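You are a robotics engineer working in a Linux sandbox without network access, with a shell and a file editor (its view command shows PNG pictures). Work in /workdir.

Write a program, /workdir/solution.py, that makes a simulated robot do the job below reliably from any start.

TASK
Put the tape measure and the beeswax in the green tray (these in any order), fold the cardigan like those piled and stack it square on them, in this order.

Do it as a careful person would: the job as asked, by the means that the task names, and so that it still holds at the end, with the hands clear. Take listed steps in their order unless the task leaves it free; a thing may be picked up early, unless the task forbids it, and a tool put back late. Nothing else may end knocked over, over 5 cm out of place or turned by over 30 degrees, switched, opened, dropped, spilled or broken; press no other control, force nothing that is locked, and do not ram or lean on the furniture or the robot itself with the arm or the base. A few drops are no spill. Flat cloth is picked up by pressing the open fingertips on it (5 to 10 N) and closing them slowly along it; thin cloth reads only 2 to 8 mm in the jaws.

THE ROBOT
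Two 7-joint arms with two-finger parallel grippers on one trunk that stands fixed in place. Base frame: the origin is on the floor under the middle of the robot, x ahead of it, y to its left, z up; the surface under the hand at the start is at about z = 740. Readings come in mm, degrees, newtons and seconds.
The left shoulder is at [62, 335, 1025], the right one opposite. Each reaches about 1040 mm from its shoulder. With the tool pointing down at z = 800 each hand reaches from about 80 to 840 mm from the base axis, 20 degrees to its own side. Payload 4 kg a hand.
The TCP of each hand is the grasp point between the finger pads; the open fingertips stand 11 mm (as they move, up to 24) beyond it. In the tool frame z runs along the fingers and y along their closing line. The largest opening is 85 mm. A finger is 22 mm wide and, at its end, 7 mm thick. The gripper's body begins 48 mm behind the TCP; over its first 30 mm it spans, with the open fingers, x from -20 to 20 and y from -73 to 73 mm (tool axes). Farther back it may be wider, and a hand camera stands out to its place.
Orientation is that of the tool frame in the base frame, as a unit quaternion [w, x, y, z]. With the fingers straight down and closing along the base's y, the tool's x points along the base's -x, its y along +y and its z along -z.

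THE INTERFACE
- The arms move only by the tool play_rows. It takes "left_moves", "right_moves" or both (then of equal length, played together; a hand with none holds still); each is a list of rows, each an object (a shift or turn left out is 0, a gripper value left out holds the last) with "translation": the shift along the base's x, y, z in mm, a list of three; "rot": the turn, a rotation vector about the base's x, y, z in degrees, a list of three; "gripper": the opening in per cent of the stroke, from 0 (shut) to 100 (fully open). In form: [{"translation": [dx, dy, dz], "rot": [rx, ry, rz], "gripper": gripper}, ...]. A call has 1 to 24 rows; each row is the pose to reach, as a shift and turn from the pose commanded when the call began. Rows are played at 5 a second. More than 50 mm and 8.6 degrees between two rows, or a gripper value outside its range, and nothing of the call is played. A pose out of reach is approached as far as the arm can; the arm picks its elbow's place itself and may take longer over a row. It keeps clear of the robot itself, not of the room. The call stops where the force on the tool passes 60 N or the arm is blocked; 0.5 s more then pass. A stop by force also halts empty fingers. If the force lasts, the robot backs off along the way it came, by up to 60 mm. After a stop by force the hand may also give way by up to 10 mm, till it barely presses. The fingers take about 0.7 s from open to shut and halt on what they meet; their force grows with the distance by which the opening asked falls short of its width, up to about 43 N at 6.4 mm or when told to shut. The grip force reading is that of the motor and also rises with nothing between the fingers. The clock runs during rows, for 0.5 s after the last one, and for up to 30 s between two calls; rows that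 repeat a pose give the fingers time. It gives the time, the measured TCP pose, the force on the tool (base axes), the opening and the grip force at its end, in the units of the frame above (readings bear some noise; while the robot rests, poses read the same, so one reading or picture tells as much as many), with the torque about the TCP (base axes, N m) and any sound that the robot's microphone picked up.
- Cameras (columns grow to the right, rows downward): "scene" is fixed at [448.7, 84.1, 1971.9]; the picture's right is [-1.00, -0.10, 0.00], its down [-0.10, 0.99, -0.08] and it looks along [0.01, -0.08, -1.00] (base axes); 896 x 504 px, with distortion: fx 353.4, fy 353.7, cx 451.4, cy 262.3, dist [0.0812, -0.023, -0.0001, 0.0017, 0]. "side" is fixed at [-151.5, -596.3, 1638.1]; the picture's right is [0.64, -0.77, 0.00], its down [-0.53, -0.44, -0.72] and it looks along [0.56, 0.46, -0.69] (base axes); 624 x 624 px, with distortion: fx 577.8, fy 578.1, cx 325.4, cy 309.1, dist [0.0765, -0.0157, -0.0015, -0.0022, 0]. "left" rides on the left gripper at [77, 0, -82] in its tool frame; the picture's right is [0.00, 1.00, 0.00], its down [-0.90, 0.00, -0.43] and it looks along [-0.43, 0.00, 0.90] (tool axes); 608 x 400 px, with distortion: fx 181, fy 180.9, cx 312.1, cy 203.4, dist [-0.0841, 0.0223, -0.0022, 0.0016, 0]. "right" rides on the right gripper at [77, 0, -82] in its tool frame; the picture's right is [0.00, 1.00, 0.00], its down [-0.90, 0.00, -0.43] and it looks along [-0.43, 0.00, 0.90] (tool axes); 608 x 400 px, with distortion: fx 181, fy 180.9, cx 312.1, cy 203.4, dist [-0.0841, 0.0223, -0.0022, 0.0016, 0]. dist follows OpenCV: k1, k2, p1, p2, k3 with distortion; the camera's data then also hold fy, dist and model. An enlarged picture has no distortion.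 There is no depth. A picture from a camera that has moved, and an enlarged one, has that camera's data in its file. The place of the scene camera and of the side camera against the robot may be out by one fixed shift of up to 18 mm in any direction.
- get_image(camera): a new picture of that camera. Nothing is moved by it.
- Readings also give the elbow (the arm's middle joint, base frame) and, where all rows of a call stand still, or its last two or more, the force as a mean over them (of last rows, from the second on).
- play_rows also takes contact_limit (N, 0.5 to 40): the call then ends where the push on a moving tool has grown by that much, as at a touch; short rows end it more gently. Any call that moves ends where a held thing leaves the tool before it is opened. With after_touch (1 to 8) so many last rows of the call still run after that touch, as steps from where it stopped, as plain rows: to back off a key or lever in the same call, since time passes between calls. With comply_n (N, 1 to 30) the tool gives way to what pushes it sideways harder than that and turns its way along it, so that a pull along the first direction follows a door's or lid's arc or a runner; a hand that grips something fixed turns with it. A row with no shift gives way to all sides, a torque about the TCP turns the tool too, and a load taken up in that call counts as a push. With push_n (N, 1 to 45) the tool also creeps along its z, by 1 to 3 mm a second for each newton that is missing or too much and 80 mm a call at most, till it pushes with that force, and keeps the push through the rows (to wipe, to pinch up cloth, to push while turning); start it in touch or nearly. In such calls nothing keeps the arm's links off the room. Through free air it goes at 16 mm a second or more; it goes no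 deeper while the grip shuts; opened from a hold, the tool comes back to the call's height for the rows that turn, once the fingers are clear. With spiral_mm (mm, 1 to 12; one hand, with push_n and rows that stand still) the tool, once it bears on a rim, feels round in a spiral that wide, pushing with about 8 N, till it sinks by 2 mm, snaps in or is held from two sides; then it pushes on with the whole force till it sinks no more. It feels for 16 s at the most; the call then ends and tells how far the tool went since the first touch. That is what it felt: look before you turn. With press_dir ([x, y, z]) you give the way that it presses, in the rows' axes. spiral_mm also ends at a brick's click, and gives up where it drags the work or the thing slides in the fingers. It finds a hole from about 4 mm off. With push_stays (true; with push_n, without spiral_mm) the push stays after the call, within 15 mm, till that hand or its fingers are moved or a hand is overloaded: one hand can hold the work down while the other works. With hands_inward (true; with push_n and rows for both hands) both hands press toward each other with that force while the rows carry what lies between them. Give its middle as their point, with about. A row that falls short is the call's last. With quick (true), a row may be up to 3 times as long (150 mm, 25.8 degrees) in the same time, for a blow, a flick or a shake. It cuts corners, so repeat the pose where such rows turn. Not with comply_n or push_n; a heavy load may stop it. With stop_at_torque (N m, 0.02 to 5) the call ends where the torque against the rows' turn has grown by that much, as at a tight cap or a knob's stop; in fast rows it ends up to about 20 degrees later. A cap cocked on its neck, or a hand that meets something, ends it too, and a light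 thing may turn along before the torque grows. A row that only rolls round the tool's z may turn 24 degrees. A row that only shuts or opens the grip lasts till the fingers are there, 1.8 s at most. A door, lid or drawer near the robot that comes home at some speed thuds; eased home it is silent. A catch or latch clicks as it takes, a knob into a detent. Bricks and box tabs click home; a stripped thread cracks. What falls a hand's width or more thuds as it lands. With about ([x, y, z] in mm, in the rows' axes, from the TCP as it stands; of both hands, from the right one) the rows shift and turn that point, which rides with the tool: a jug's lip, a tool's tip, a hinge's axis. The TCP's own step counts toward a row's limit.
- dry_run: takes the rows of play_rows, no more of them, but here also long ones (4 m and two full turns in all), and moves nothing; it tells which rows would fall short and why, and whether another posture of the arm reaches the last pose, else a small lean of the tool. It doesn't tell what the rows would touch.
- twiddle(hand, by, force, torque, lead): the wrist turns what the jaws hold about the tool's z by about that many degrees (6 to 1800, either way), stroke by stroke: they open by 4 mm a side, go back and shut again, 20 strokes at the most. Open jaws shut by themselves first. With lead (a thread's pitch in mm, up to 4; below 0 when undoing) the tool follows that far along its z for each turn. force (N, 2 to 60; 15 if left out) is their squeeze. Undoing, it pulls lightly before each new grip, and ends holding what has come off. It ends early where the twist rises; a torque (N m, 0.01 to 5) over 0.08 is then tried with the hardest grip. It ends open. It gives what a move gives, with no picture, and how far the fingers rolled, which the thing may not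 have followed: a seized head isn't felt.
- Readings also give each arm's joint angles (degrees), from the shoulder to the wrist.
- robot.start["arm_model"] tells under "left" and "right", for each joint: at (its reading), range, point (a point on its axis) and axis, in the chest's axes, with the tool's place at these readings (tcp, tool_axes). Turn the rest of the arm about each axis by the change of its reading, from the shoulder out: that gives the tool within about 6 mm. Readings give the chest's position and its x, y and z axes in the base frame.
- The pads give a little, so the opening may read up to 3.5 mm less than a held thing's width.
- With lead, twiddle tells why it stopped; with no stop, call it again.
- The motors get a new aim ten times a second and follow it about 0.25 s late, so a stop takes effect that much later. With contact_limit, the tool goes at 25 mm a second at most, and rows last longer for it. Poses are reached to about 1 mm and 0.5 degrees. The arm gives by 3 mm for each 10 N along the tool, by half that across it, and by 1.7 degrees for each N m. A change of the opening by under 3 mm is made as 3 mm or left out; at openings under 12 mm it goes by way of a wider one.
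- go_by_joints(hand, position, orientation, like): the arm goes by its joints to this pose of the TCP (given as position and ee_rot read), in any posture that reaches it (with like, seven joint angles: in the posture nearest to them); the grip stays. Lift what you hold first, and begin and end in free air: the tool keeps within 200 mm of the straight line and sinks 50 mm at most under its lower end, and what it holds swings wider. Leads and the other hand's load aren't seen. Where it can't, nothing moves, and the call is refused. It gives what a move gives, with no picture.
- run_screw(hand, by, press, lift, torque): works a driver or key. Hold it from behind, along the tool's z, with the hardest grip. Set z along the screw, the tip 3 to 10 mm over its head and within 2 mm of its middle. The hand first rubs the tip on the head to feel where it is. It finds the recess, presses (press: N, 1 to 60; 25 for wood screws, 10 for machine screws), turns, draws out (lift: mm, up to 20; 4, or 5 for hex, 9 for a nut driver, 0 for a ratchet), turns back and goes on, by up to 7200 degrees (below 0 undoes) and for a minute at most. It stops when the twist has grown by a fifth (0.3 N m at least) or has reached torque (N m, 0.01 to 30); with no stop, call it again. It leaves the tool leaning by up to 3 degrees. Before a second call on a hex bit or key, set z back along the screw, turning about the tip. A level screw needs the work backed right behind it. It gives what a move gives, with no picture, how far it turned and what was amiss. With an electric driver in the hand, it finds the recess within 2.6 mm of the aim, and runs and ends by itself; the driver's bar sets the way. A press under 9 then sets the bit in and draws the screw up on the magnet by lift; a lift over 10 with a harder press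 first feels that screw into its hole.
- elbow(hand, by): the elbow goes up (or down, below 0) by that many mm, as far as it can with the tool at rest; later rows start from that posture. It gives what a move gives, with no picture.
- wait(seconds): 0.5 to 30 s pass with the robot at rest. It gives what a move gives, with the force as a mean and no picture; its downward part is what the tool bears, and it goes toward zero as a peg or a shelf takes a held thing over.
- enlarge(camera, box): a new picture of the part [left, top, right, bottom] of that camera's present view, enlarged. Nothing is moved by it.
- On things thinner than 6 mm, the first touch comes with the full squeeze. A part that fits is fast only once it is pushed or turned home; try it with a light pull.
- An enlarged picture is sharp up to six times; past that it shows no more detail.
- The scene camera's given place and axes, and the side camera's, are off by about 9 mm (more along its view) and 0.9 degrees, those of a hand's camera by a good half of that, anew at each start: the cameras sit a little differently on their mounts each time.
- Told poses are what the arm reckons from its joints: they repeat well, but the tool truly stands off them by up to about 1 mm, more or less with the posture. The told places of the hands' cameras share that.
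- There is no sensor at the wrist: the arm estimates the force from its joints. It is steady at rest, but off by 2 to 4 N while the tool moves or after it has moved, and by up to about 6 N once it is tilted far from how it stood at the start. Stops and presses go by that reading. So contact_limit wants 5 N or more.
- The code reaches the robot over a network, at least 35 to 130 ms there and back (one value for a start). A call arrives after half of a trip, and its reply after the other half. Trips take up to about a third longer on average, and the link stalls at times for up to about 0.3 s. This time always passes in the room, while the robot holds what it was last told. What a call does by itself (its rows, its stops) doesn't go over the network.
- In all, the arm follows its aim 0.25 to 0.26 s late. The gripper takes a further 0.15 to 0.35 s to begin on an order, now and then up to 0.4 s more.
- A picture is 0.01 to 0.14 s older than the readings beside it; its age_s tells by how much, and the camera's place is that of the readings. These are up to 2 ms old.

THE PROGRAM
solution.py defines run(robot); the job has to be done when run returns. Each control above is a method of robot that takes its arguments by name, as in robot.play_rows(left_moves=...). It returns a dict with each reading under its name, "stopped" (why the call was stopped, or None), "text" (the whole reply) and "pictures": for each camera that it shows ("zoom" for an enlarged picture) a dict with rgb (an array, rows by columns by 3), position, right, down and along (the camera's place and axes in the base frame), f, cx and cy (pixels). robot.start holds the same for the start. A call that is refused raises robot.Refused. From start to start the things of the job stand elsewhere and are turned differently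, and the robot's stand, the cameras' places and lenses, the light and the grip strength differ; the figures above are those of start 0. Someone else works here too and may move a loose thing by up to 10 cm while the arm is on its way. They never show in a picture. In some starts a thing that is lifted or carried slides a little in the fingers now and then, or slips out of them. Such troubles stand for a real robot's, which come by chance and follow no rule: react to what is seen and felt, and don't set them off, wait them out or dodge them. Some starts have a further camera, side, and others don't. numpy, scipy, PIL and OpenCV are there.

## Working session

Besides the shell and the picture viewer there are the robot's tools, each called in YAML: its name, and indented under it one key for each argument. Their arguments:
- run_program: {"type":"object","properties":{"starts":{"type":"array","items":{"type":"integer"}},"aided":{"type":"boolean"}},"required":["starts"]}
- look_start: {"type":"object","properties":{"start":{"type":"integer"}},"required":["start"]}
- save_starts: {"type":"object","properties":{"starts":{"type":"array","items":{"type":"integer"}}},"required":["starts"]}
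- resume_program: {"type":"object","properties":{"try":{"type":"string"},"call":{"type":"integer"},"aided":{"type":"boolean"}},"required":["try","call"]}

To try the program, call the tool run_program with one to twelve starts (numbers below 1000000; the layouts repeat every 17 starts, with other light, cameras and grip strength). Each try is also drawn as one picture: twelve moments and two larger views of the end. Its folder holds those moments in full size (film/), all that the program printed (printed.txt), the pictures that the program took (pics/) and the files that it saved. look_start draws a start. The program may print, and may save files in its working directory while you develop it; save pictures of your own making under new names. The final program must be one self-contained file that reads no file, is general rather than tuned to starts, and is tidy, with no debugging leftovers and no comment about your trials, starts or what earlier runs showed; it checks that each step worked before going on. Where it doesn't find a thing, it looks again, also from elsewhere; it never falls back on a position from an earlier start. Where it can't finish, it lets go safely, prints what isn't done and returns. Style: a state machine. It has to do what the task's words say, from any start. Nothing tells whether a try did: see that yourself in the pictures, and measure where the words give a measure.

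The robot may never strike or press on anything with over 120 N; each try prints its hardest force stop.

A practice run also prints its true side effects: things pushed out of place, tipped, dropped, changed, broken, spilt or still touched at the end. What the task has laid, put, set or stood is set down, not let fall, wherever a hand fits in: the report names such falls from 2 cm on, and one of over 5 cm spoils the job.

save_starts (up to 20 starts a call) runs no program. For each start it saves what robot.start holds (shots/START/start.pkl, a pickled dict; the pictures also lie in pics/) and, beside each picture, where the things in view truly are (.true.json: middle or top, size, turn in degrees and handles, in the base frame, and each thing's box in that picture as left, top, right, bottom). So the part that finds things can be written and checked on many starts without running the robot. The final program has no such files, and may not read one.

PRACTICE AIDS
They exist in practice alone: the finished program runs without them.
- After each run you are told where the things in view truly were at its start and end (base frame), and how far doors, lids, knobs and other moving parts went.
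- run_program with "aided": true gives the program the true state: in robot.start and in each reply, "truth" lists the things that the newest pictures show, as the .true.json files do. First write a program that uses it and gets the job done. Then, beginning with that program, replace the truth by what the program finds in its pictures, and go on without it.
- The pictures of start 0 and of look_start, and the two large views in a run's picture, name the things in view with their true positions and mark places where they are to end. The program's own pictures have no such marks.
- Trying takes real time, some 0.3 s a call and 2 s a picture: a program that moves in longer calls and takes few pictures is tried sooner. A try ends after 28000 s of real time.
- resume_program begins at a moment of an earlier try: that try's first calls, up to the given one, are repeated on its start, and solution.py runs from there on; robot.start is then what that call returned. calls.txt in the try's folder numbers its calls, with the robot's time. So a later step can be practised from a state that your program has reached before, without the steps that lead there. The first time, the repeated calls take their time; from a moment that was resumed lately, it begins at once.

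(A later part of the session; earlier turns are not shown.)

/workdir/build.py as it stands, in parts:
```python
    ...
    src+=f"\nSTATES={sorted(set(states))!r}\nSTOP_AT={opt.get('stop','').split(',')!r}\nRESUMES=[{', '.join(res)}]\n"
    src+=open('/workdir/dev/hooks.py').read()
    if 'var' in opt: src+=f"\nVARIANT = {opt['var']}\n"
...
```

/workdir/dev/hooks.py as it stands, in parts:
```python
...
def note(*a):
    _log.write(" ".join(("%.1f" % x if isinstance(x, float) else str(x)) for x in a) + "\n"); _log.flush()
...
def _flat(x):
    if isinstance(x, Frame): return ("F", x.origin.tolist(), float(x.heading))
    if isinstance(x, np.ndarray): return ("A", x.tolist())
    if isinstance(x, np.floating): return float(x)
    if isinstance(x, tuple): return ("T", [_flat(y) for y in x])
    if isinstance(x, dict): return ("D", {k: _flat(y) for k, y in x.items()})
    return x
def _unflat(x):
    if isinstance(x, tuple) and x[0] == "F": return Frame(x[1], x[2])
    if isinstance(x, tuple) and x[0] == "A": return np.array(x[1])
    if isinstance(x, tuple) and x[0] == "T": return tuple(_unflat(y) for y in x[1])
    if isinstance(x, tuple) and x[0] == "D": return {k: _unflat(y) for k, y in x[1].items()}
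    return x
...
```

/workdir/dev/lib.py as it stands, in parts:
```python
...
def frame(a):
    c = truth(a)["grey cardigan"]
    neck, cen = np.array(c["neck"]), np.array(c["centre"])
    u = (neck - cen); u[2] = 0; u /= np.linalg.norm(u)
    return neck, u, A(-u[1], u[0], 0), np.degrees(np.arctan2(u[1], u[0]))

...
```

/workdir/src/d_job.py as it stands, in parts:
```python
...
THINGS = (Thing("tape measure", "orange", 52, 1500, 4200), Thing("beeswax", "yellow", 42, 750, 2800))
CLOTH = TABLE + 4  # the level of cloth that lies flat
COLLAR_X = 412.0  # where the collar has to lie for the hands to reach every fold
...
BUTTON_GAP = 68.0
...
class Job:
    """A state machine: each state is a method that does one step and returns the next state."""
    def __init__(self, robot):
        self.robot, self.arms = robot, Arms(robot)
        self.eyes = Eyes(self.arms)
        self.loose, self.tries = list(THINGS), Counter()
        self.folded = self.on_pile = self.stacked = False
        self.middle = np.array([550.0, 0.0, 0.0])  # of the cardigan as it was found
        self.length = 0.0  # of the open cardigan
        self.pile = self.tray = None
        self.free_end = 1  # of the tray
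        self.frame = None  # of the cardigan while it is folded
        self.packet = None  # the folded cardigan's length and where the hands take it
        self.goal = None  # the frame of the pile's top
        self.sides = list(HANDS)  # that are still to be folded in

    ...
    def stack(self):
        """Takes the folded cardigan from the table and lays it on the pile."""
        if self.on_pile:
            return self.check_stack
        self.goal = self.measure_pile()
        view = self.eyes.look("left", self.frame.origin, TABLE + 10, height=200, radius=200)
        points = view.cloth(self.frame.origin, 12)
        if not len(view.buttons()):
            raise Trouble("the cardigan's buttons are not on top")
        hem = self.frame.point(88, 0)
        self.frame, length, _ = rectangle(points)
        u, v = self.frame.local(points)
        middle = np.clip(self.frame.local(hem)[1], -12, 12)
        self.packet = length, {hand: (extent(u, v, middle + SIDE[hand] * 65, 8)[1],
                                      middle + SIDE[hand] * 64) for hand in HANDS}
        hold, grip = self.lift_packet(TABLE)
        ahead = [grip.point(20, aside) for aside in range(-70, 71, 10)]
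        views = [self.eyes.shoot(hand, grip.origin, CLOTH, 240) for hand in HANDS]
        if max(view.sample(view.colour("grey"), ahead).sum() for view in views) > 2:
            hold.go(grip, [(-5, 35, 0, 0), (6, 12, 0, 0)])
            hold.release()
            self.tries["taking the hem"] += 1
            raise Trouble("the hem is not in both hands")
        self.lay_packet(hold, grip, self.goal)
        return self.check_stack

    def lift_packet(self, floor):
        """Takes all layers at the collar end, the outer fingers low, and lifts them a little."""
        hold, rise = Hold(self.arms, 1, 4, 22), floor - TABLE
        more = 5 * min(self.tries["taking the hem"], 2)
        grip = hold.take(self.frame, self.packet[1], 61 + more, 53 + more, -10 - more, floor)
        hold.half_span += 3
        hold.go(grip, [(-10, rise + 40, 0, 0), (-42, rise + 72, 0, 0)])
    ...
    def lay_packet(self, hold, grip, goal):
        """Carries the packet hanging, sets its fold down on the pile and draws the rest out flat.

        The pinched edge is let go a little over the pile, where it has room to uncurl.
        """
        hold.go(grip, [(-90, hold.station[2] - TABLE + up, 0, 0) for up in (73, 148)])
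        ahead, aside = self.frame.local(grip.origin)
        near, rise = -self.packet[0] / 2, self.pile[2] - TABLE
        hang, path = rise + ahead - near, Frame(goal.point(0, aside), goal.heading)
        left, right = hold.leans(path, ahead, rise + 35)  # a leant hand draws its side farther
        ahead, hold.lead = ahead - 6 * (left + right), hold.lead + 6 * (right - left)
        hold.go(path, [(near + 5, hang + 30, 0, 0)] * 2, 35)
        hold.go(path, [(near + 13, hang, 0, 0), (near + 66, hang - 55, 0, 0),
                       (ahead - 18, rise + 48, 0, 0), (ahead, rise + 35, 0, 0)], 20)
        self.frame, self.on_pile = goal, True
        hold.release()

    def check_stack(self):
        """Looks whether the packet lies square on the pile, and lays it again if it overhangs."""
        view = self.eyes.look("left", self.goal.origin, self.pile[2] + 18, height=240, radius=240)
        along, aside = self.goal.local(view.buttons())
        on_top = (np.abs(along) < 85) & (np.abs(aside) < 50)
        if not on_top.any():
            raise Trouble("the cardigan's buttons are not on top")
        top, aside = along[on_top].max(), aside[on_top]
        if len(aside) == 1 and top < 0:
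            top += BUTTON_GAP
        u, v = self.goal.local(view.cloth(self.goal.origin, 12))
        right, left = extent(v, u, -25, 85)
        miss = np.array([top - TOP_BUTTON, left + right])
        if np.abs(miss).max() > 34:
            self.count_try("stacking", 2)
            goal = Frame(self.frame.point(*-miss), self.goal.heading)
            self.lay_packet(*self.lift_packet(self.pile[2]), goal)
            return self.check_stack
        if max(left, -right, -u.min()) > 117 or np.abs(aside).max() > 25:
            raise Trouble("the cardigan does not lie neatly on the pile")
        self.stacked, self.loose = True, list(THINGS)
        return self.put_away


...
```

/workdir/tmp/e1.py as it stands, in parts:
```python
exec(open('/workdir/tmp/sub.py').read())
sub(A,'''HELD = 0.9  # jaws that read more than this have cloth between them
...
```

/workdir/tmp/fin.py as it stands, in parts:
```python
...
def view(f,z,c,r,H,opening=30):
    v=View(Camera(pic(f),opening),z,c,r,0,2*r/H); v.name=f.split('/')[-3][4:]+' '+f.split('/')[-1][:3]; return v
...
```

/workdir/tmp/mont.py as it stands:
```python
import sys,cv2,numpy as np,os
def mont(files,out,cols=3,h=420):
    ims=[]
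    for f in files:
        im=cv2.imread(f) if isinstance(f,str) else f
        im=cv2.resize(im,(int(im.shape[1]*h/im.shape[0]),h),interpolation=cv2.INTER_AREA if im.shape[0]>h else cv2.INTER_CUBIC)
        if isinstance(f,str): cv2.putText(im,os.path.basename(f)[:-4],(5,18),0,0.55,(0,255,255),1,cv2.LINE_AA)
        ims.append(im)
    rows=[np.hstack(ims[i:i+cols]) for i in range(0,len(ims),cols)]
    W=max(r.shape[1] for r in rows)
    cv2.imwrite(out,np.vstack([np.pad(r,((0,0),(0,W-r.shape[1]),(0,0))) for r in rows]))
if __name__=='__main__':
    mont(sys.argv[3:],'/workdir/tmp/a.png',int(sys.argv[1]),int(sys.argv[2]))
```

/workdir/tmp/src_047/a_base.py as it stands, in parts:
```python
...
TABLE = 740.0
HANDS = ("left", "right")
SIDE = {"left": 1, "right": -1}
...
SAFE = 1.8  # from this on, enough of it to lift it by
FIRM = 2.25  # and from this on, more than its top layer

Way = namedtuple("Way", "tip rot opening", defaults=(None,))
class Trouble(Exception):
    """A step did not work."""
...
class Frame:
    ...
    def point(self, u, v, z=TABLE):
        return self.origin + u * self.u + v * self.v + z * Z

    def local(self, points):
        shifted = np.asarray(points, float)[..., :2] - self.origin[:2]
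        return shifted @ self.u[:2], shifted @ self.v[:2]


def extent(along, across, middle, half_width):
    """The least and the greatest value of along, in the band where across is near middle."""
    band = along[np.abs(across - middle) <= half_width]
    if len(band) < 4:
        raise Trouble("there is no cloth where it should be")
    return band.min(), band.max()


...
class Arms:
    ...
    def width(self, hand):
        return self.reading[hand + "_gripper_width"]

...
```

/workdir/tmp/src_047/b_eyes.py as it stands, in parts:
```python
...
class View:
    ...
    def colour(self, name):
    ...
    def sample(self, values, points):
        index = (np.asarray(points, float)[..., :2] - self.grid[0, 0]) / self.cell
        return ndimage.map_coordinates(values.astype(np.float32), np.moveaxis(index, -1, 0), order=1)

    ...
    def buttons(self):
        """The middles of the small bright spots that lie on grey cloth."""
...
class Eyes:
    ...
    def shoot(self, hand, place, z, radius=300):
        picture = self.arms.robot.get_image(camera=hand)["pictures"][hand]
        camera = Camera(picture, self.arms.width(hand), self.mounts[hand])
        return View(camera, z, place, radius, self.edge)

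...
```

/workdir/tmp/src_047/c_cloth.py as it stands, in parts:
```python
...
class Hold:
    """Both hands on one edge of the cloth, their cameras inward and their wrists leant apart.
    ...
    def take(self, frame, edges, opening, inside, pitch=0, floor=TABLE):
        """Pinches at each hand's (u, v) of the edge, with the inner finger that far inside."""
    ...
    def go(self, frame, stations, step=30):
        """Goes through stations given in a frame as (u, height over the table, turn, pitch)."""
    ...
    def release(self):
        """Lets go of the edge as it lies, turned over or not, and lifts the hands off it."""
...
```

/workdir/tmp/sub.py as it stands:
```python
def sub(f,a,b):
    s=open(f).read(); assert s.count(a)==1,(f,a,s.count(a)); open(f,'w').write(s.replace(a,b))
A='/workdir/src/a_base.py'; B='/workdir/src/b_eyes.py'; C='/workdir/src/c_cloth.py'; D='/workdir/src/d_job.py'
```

```bash
cd /workdir && python3 - <<'E'
exec(open('/workdir/tmp/sub.py').read())
sub(A,'''FIRM = 2.25  # and from this on, more than its top layer
''','''FIRM = 2.25  # from this on, more than its top layer
THICK = 5.5  # and from this on, both halves of the folded cardigan
''')
sub(D,'''        self.packet = None  # the folded cardigan's length and where the hands take it
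''','''        self.packet = None  # the folded cardigan, as the hands take it
''')
sub(D,'''CLOTH = TABLE + 4''','''Packet = namedtuple("Packet", "length edges depth")
CLOTH = TABLE + 4''')
sub(D,'''        if not len(view.buttons()):
            raise Trouble("the cardigan's buttons are not on top")
        hem = self.frame.point(88, 0)
''','''        hem = self.frame.point(88, 0)
''')
sub(D,'''        self.packet = length, {hand: (extent(u, v, middle + SIDE[hand] * 65, 8)[1],
                                      middle + SIDE[hand] * 64) for hand in HANDS}
        hold, grip = self.lift_packet(TABLE)
        ahead = [grip.point(20, aside) for aside in range(-70, 71, 10)]
        views = [self.eyes.shoot(hand, grip.origin, CLOTH, 240) for hand in HANDS]
        if max(view.sample(view.colour("grey"), ahead).sum() for view in views) > 2:
            hold.go(grip, [(-5, 35, 0, 0), (6, 12, 0, 0)])
            hold.release()
            self.tries["taking the hem"] += 1
            raise Trouble("the hem is not in both hands")
        self.lay_packet(hold, grip, self.goal)
        return self.check_stack

    def lift_packet(self, floor):
        """Takes all layers at the collar end, the outer fingers low, and lifts them a little."""
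        hold, rise = Hold(self.arms, 1, 4, 22), floor - TABLE
        more = 5 * min(self.tries["taking the hem"], 2)
        grip = hold.take(self.frame, self.packet[1], 61 + more, 53 + more, -10 - more, floor)
''','''        edges = {hand: (extent(u, v, middle + SIDE[hand] * 65, 8)[1], middle + SIDE[hand] * 64)
                 for hand in HANDS}
        to_button = max(edges.values())[0] - self.top_button(view, self.frame)[0]
        self.packet = Packet(length, edges, max(to_button - 12, 53))
        hold, grip = self.lift_packet(TABLE)
        ahead = [grip.point(20, aside) for aside in range(-70, 71, 10)]
        views = [self.eyes.shoot(hand, grip.origin, CLOTH, 240) for hand in HANDS]
        hem_left = max(view.sample(view.colour("grey"), ahead).sum() for view in views) > 2
        thin = min(self.arms.width(hand) for hand in HANDS) < THICK
        if hem_left or thin and self.tries["taking all layers"] < 2:
            hold.go(grip, [(-5, 35, 0, 0), (6, 12, 0, 0)])
            hold.release()
            self.tries["taking all layers"] += 1
            raise Trouble("not all layers are in both hands")
        self.lay_packet(hold, grip, self.goal)
        return self.check_stack

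    @staticmethod
    def top_button(view, frame):
        """How far ahead in its frame the packet's top button is, and how far aside each button."""
        along, aside = frame.local(view.buttons())
        on_top = (np.abs(along) < 85) & (np.abs(aside) < 50)
        if not on_top.any():
            raise Trouble("the cardigan's buttons are not on top")
        top = along[on_top].max()
        return top + (BUTTON_GAP if on_top.sum() == 1 and top < -15 else 0), aside[on_top]

    def lift_packet(self, floor):
        """Takes all layers at the collar end, the outer fingers low, and lifts them a little."""
        hold, rise = Hold(self.arms, 1, 4, 22), floor - TABLE
        more = 5 * min(self.tries["taking all layers"], 2)
        depth = min(self.packet.depth + more, 75)
        grip = hold.take(self.frame, self.packet.edges, depth + 8, depth, -10 - more, floor)
''')
sub(D,'-self.packet[0] / 2','-self.packet.length / 2')
sub(D,'''        along, aside = self.goal.local(view.buttons())
        on_top = (np.abs(along) < 85) & (np.abs(aside) < 50)
        if not on_top.any():
            raise Trouble("the cardigan's buttons are not on top")
        top, aside = along[on_top].max(), aside[on_top]
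        if len(aside) == 1 and top < 0:
            top += BUTTON_GAP
        u, v''','''        top, aside = self.top_button(view, self.goal)
        u, v''')
sub(D,'''        if max(left, -right, -u.min()) > 117 or np.abs(aside).max() > 25:''','''        if max(left, -right, -u.min()) > 112 or np.abs(aside).max() > 25:''')
s=open('/workdir/dev/hooks.py').read()
if '"P"' not in s:
    s=s.replace('''    if isinstance(x, tuple): return ("T",''','''    if isinstance(x, Packet): return ("P", [_flat(y) for y in x])
    if isinstance(x, tuple): return ("T",''').replace('''    if isinstance(x, tuple) and x[0] == "T":''','''    if isinstance(x, tuple) and x[0] == "P": return Packet(*[_unflat(y) for y in x[1]])
    if isinstance(x, tuple) and x[0] == "T":''')
    open('/workdir/dev/hooks.py','w').write(s)
E
python3 build.py stop=put_away from=047_start105:stack,047_start108:stack,047_start104:stack extra=probe
```

```text
047_start105 resume at call 146 t 229.8
047_start108 resume at call 148 t 237.5
047_start104 resume at call 147 t 227.8
```

resume_program:
  try: "047_start105"
  call: 146
  aided: true

```text
start 105: the program ran to its end; ended at 279 s after 36 calls; force stops 0; side effects: none; picture: runs/050_start105/film.png
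truly, at the start (base frame, mm): tape measure middle [438.0, -428.0, 751.0], turned -63.0 degrees; green tray top [734.0, -451.0, 745.0], turned -16.0 degrees; beeswax middle [446.0, -312.0, 750.0], turned 94.0 degrees; grey cardigan middle [574.0, -90.0, 742.0], its own corners (two of the hem, then the upper outer ends) [[463.0, 260.0, 746.0], [483.0, -446.0, 746.0], [720.0, -250.0, 741.0], [711.0, 78.0, 741.0]], the middle of its top edge [757.0, -85.0, 742.0], 100% lying open; green tray middle [734.0, -451.0, 752.0], turned -16.0 degrees
truly, at the end (base frame, mm): tape measure middle [742.0, -415.0, 756.0], turned -109.0 degrees; green tray top [734.0, -451.0, 745.0], turned -16.0 degrees; beeswax middle [725.0, -485.0, 755.0], turned 78.0 degrees; grey cardigan middle [716.0, 234.0, 810.0], its own corners (two of the hem, then the upper outer ends) [[737.0, 270.0, 807.0], [750.0, 227.0, 799.0], [786.0, 205.0, 802.0], [744.0, 311.0, 801.0]], the middle of its top edge [786.0, 228.0, 797.0], 22% lying open; folded cardigan middle [740.0, 234.0, 778.0], turned -89.0 degrees; folded cardigan middle [746.0, 242.0, 753.0], turned -91.0 degrees; green tray middle [734.0, -451.0, 752.0], turned -16.0 degrees
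Not done: the tape measure is not in the tray.
Not done: the beeswax is not in the tray.
```

```bash
cd /workdir; cut -c1-200 runs/050_start105/log.txt | sed -n 10,28p; python3 tmp/chk.py 050;  python3 tmp/vw.py 050_start105:4,7,8,9,99 r=130 h=360 c=5 lines=0
```

```text
    play t=238.2 n=9  | l [532. -54. 940.] miss 1 F[-2. -1.  1.] w20.8 gf0 | r [ 451. -512.  960.] miss 1 F[ 0. -2. -1.] w21.1 gf0
  PRE [[448.0, -184.0, 756.0], [604.0, -204.0, 742.0], [641.0, -27.0, 749.0], [466.0, -16.0, 770.0]] [591.0, -116.0, 746.0] 790.0
  view v04_stack left [ 531.2 -111.5    0. ] 750.0
    play t=241.9 n=11  | l [610. -47. 752.] miss 1 F[ 0. -2.  1.] w78.1 gf0 | r [ 581. -167.  752.] miss 1 F[ 2. -0.  1.] w78.4 gf0
    play t=245.2 n=10 ('push_n', 8.43526326217346)  | l [576. -47. 749.] miss 5 F[-0. -1.  9.] w7.7 gf15 | r [ 549. -154.  754.] miss 4 F[-2. -2. 13.] w9.0 gf38
    play t=246.5 n=4  | l [535. -35. 805.] miss 7 F[-0. -1. -0.] w7.0 gf13 | r [ 507. -151.  806.] miss 7 F[ 4. -2. -1.] w8.3 gf39
  view v05_stack left [ 562.7 -100.7    0. ] 744.0
  view v06_stack right [ 562.7 -100.7    0. ] 744.0
    play t=248.6 n=7  | l [489. -27. 960.] miss 1 F[ 1. -1. -1.] w7.0 gf13 | r [ 461. -139.  960.] miss 1 F[ 2. -0. -1.] w8.3 gf39
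    play t=251.6 n=12  | l [654. 300. 938.] miss 0 F[-0. -2. -0.] w7.0 gf13 | r [644. 184. 938.] miss 1 F[ 1. -0. -0.] w8.3 gf39
    play t=254.2 n=10  | l [766. 300. 825.] miss 1 F[ 1. -1.  0.] w6.7 gf13 | r [757. 183. 826.] miss 1 F[ 2. -1. -1.] w8.0 gf39
  view v07_laid left [761.3 241.5 825. ] 808
  view v08_laid right [761.3 241.5 825. ] 808
    play t=257.5 n=6  | l [797. 301. 824.] miss 3 F[ 2. -2. -0.] w78.1 gf0 | r [790. 180. 826.] miss 0 F[ 2. -1. -0.] w78.4 gf0
    play t=259.0 n=3  | l [769. 337. 916.] miss 3 F[ 1. -2. -0.] w78.1 gf0 | r [760. 144. 916.] miss 1 F[ 3. -2.  1.] w78.7 gf0
STATE check_stack call 167 t 259.0 real 298
    play t=262.3 n=10  | l [738. 292. 979.] miss 1 F[-0. -1.  0.] w78.1 gf0 | r [ 450. -165.  960.] miss 1 F[ 2. -1. -0.] w78.4 gf0
  view v09_check_stack left [738.4 234.    0. ] 808.0
STATE put_away call 169 t 262.3 real 303
start105 |  | ['Not done: the tape measure is not in the tray.', 'Not done: the beeswax is not in the tray.'] 
      size 180x190 miss -18 2 buttons [[-57, -6], [9, -6]] | true u [-95, -75, 75, 75] v [-94, -78, 76, 95] neck [46, -7] top 842
```

View /workdir/tmp/a.png

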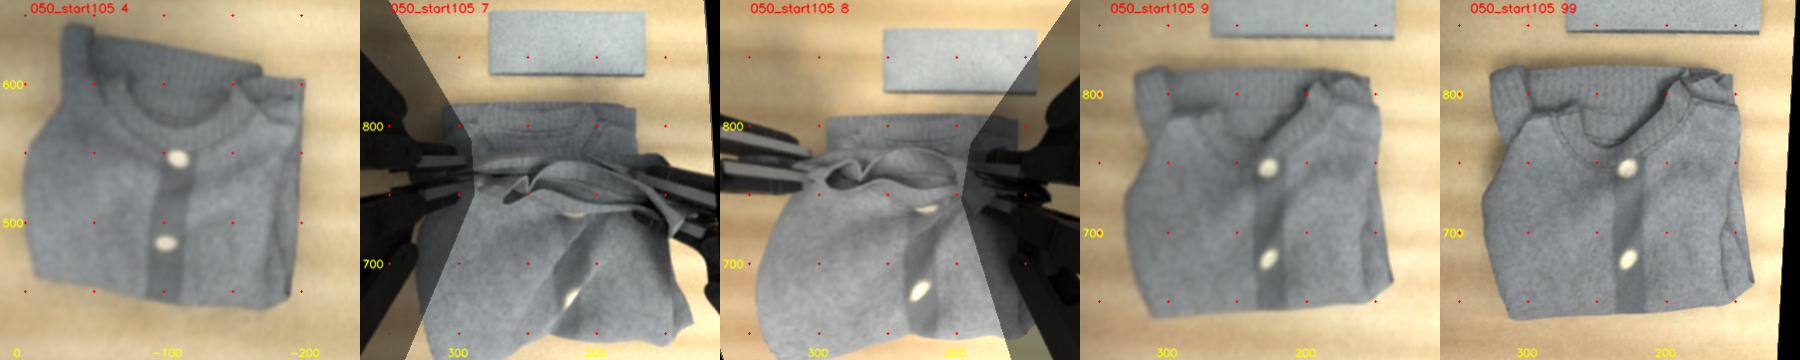

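```bash
cd /workdir && cat > dev/shallow.py <<'E'

_lift0 = Job.lift_packet
def _lift1(self, floor):
    if not self.tries["taking all layers"]: self.packet = self.packet._replace(depth=53)
    note("  DEPTH", float(self.packet.depth))
    return _lift0(self, floor)
Job.lift_packet = _lift1
E
python3 build.py stop=put_away from=047_start105:stack extra=probe,shallow
```

```text
047_start105 resume at call 146 t 229.8
```

resume_program:
  try: "047_start105"
  call: 146
  aided: true

```text
start 105: the program ran to its end; ended at 303 s after 57 calls; force stops 0; side effects: none; picture: runs/051_start105/film.png
truly, at the start (base frame, mm): tape measure middle [438.0, -428.0, 751.0], turned -63.0 degrees; green tray top [734.0, -451.0, 745.0], turned -16.0 degrees; beeswax middle [446.0, -312.0, 750.0], turned 94.0 degrees; grey cardigan middle [574.0, -90.0, 742.0], its own corners (two of the hem, then the upper outer ends) [[463.0, 260.0, 746.0], [483.0, -446.0, 746.0], [720.0, -250.0, 741.0], [711.0, 78.0, 741.0]], the middle of its top edge [757.0, -85.0, 742.0], 100% lying open; green tray middle [734.0, -451.0, 752.0], turned -16.0 degrees
truly, at the end (base frame, mm): tape measure middle [742.0, -415.0, 756.0], turned -109.0 degrees; green tray top [734.0, -451.0, 745.0], turned -16.0 degrees; beeswax middle [725.0, -485.0, 755.0], turned 78.0 degrees; grey cardigan middle [721.0, 236.0, 810.0], its own corners (two of the hem, then the upper outer ends) [[749.0, 273.0, 807.0], [749.0, 227.0, 800.0], [785.0, 204.0, 812.0], [759.0, 313.0, 799.0]], the middle of its top edge [789.0, 218.0, 801.0], 21% lying open; folded cardigan middle [740.0, 234.0, 778.0], turned -89.0 degrees; folded cardigan middle [746.0, 242.0, 753.0], turned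 -91.0 degrees; green tray middle [734.0, -451.0, 752.0], turned -16.0 degrees
stack: not all layers are in both hands
Not done: the tape measure is not in the tray.
Not done: the beeswax is not in the tray.
```

```bash
cd /workdir; grep -E "PRINT|DEPTH|push_n|view|PRE" runs/051_start105/log.txt | cut -c1-170 ; python3 tmp/chk.py 051;  python3 tmp/vw.py 051_start105:4,10,-4,99 r=130 h=360 c=5 lines=0
```

```text
  view v01_stack left [727.2 237.9 790. ] 790.0
  view v02_stack left [626.6 236.5   0. ] 790.0
  view v03_stack left [741.6 236.5   0. ] 790.0
  PRE [[448.0, -184.0, 756.0], [604.0, -204.0, 742.0], [641.0, -27.0, 749.0], [466.0, -16.0, 770.0]] [591.0, -116.0, 746.0] 790.0
  view v04_stack left [ 531.2 -111.5    0. ] 750.0
  DEPTH 53.0
    play t=242.9 n=10 ('push_n', 7.5)  | l [594. -48. 749.] miss 6 F[ 4. -1.  7.] w4.8 gf39 | r [ 568. -160.  754.] miss 3 F[4. 0. 8.] w7.0 gf26
  view v05_stack left [ 581.  -103.8    0. ] 744.0
  view v06_stack right [ 581.  -103.8    0. ] 744.0
PRINT stack: not all layers are in both hands
  view v07_stack left [726.8 236.6 788.5] 788.5
  view v08_stack left [627.2 236.3   0. ] 788.5
  view v09_stack left [742.2 236.3   0. ] 788.5
  PRE [[453.0, -187.0, 752.0], [605.0, -197.0, 743.0], [632.0, -29.0, 752.0], [467.0, -21.0, 771.0]] [595.0, -122.0, 746.0] 790.0
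  view v10_stack left [ 537.4 -103.3    0. ] 750.0
  DEPTH 57.0
    play t=270.7 n=10 ('push_n', 9.397685768576858)  | l [573. -57. 752.] miss 4 F[ 0. -1. 11.] w8.0 gf32 | r [ 549. -168.  752.] miss 4 F[ 2. -1. 10.] w7.7 gf37
  view v11_stack left [ 561.  -112.7    0. ] 744.0
  view v12_stack right [ 561.  -112.7    0. ] 744.0
  view v13_laid left [762.7 227.7 822.6] 808
  view v14_laid right [762.7 227.7 822.6] 808
  view v15_check_stack left [739.4 234.2   0. ] 805.6
PRINT Not done: the tape measure is not in the tray.
PRINT Not done: the beeswax is not in the tray.
  view v16_top left [739.4 234.2   0. ] 803
  view v17_far left [819.4 234.2 740. ] 808
start105 |  | ['stack: not all layers are in both hands', 'Not done: the tape measure is not in the tray.', 'Not done: the beeswax is not in the tray.'] 
      size 182x192 miss -2 9 buttons [[-54, -4], [11, -7]] | true u [-82, -79, 67, 91] v [-86, -80, 81, 84] neck [49, -17] top 840
```

View /workdir/tmp/a.png

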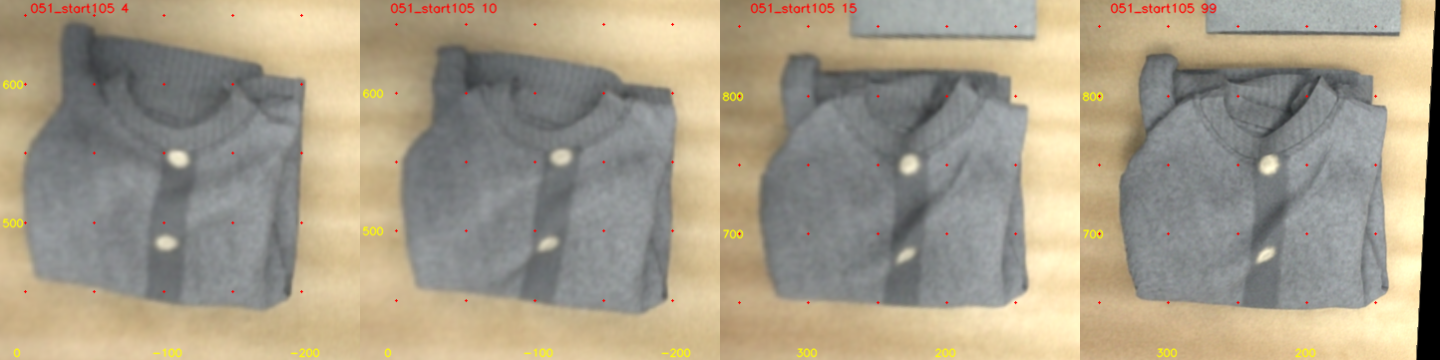

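```bash
cd /workdir && python3 build.py final && rm -rf tmp/src_052 && cp -r src tmp/src_052 && awk 'length>104' solution.py | head; python3 -m pyflakes solution.py 2>&1 | head
```

```text
python3.13: No module named pyflakes
```

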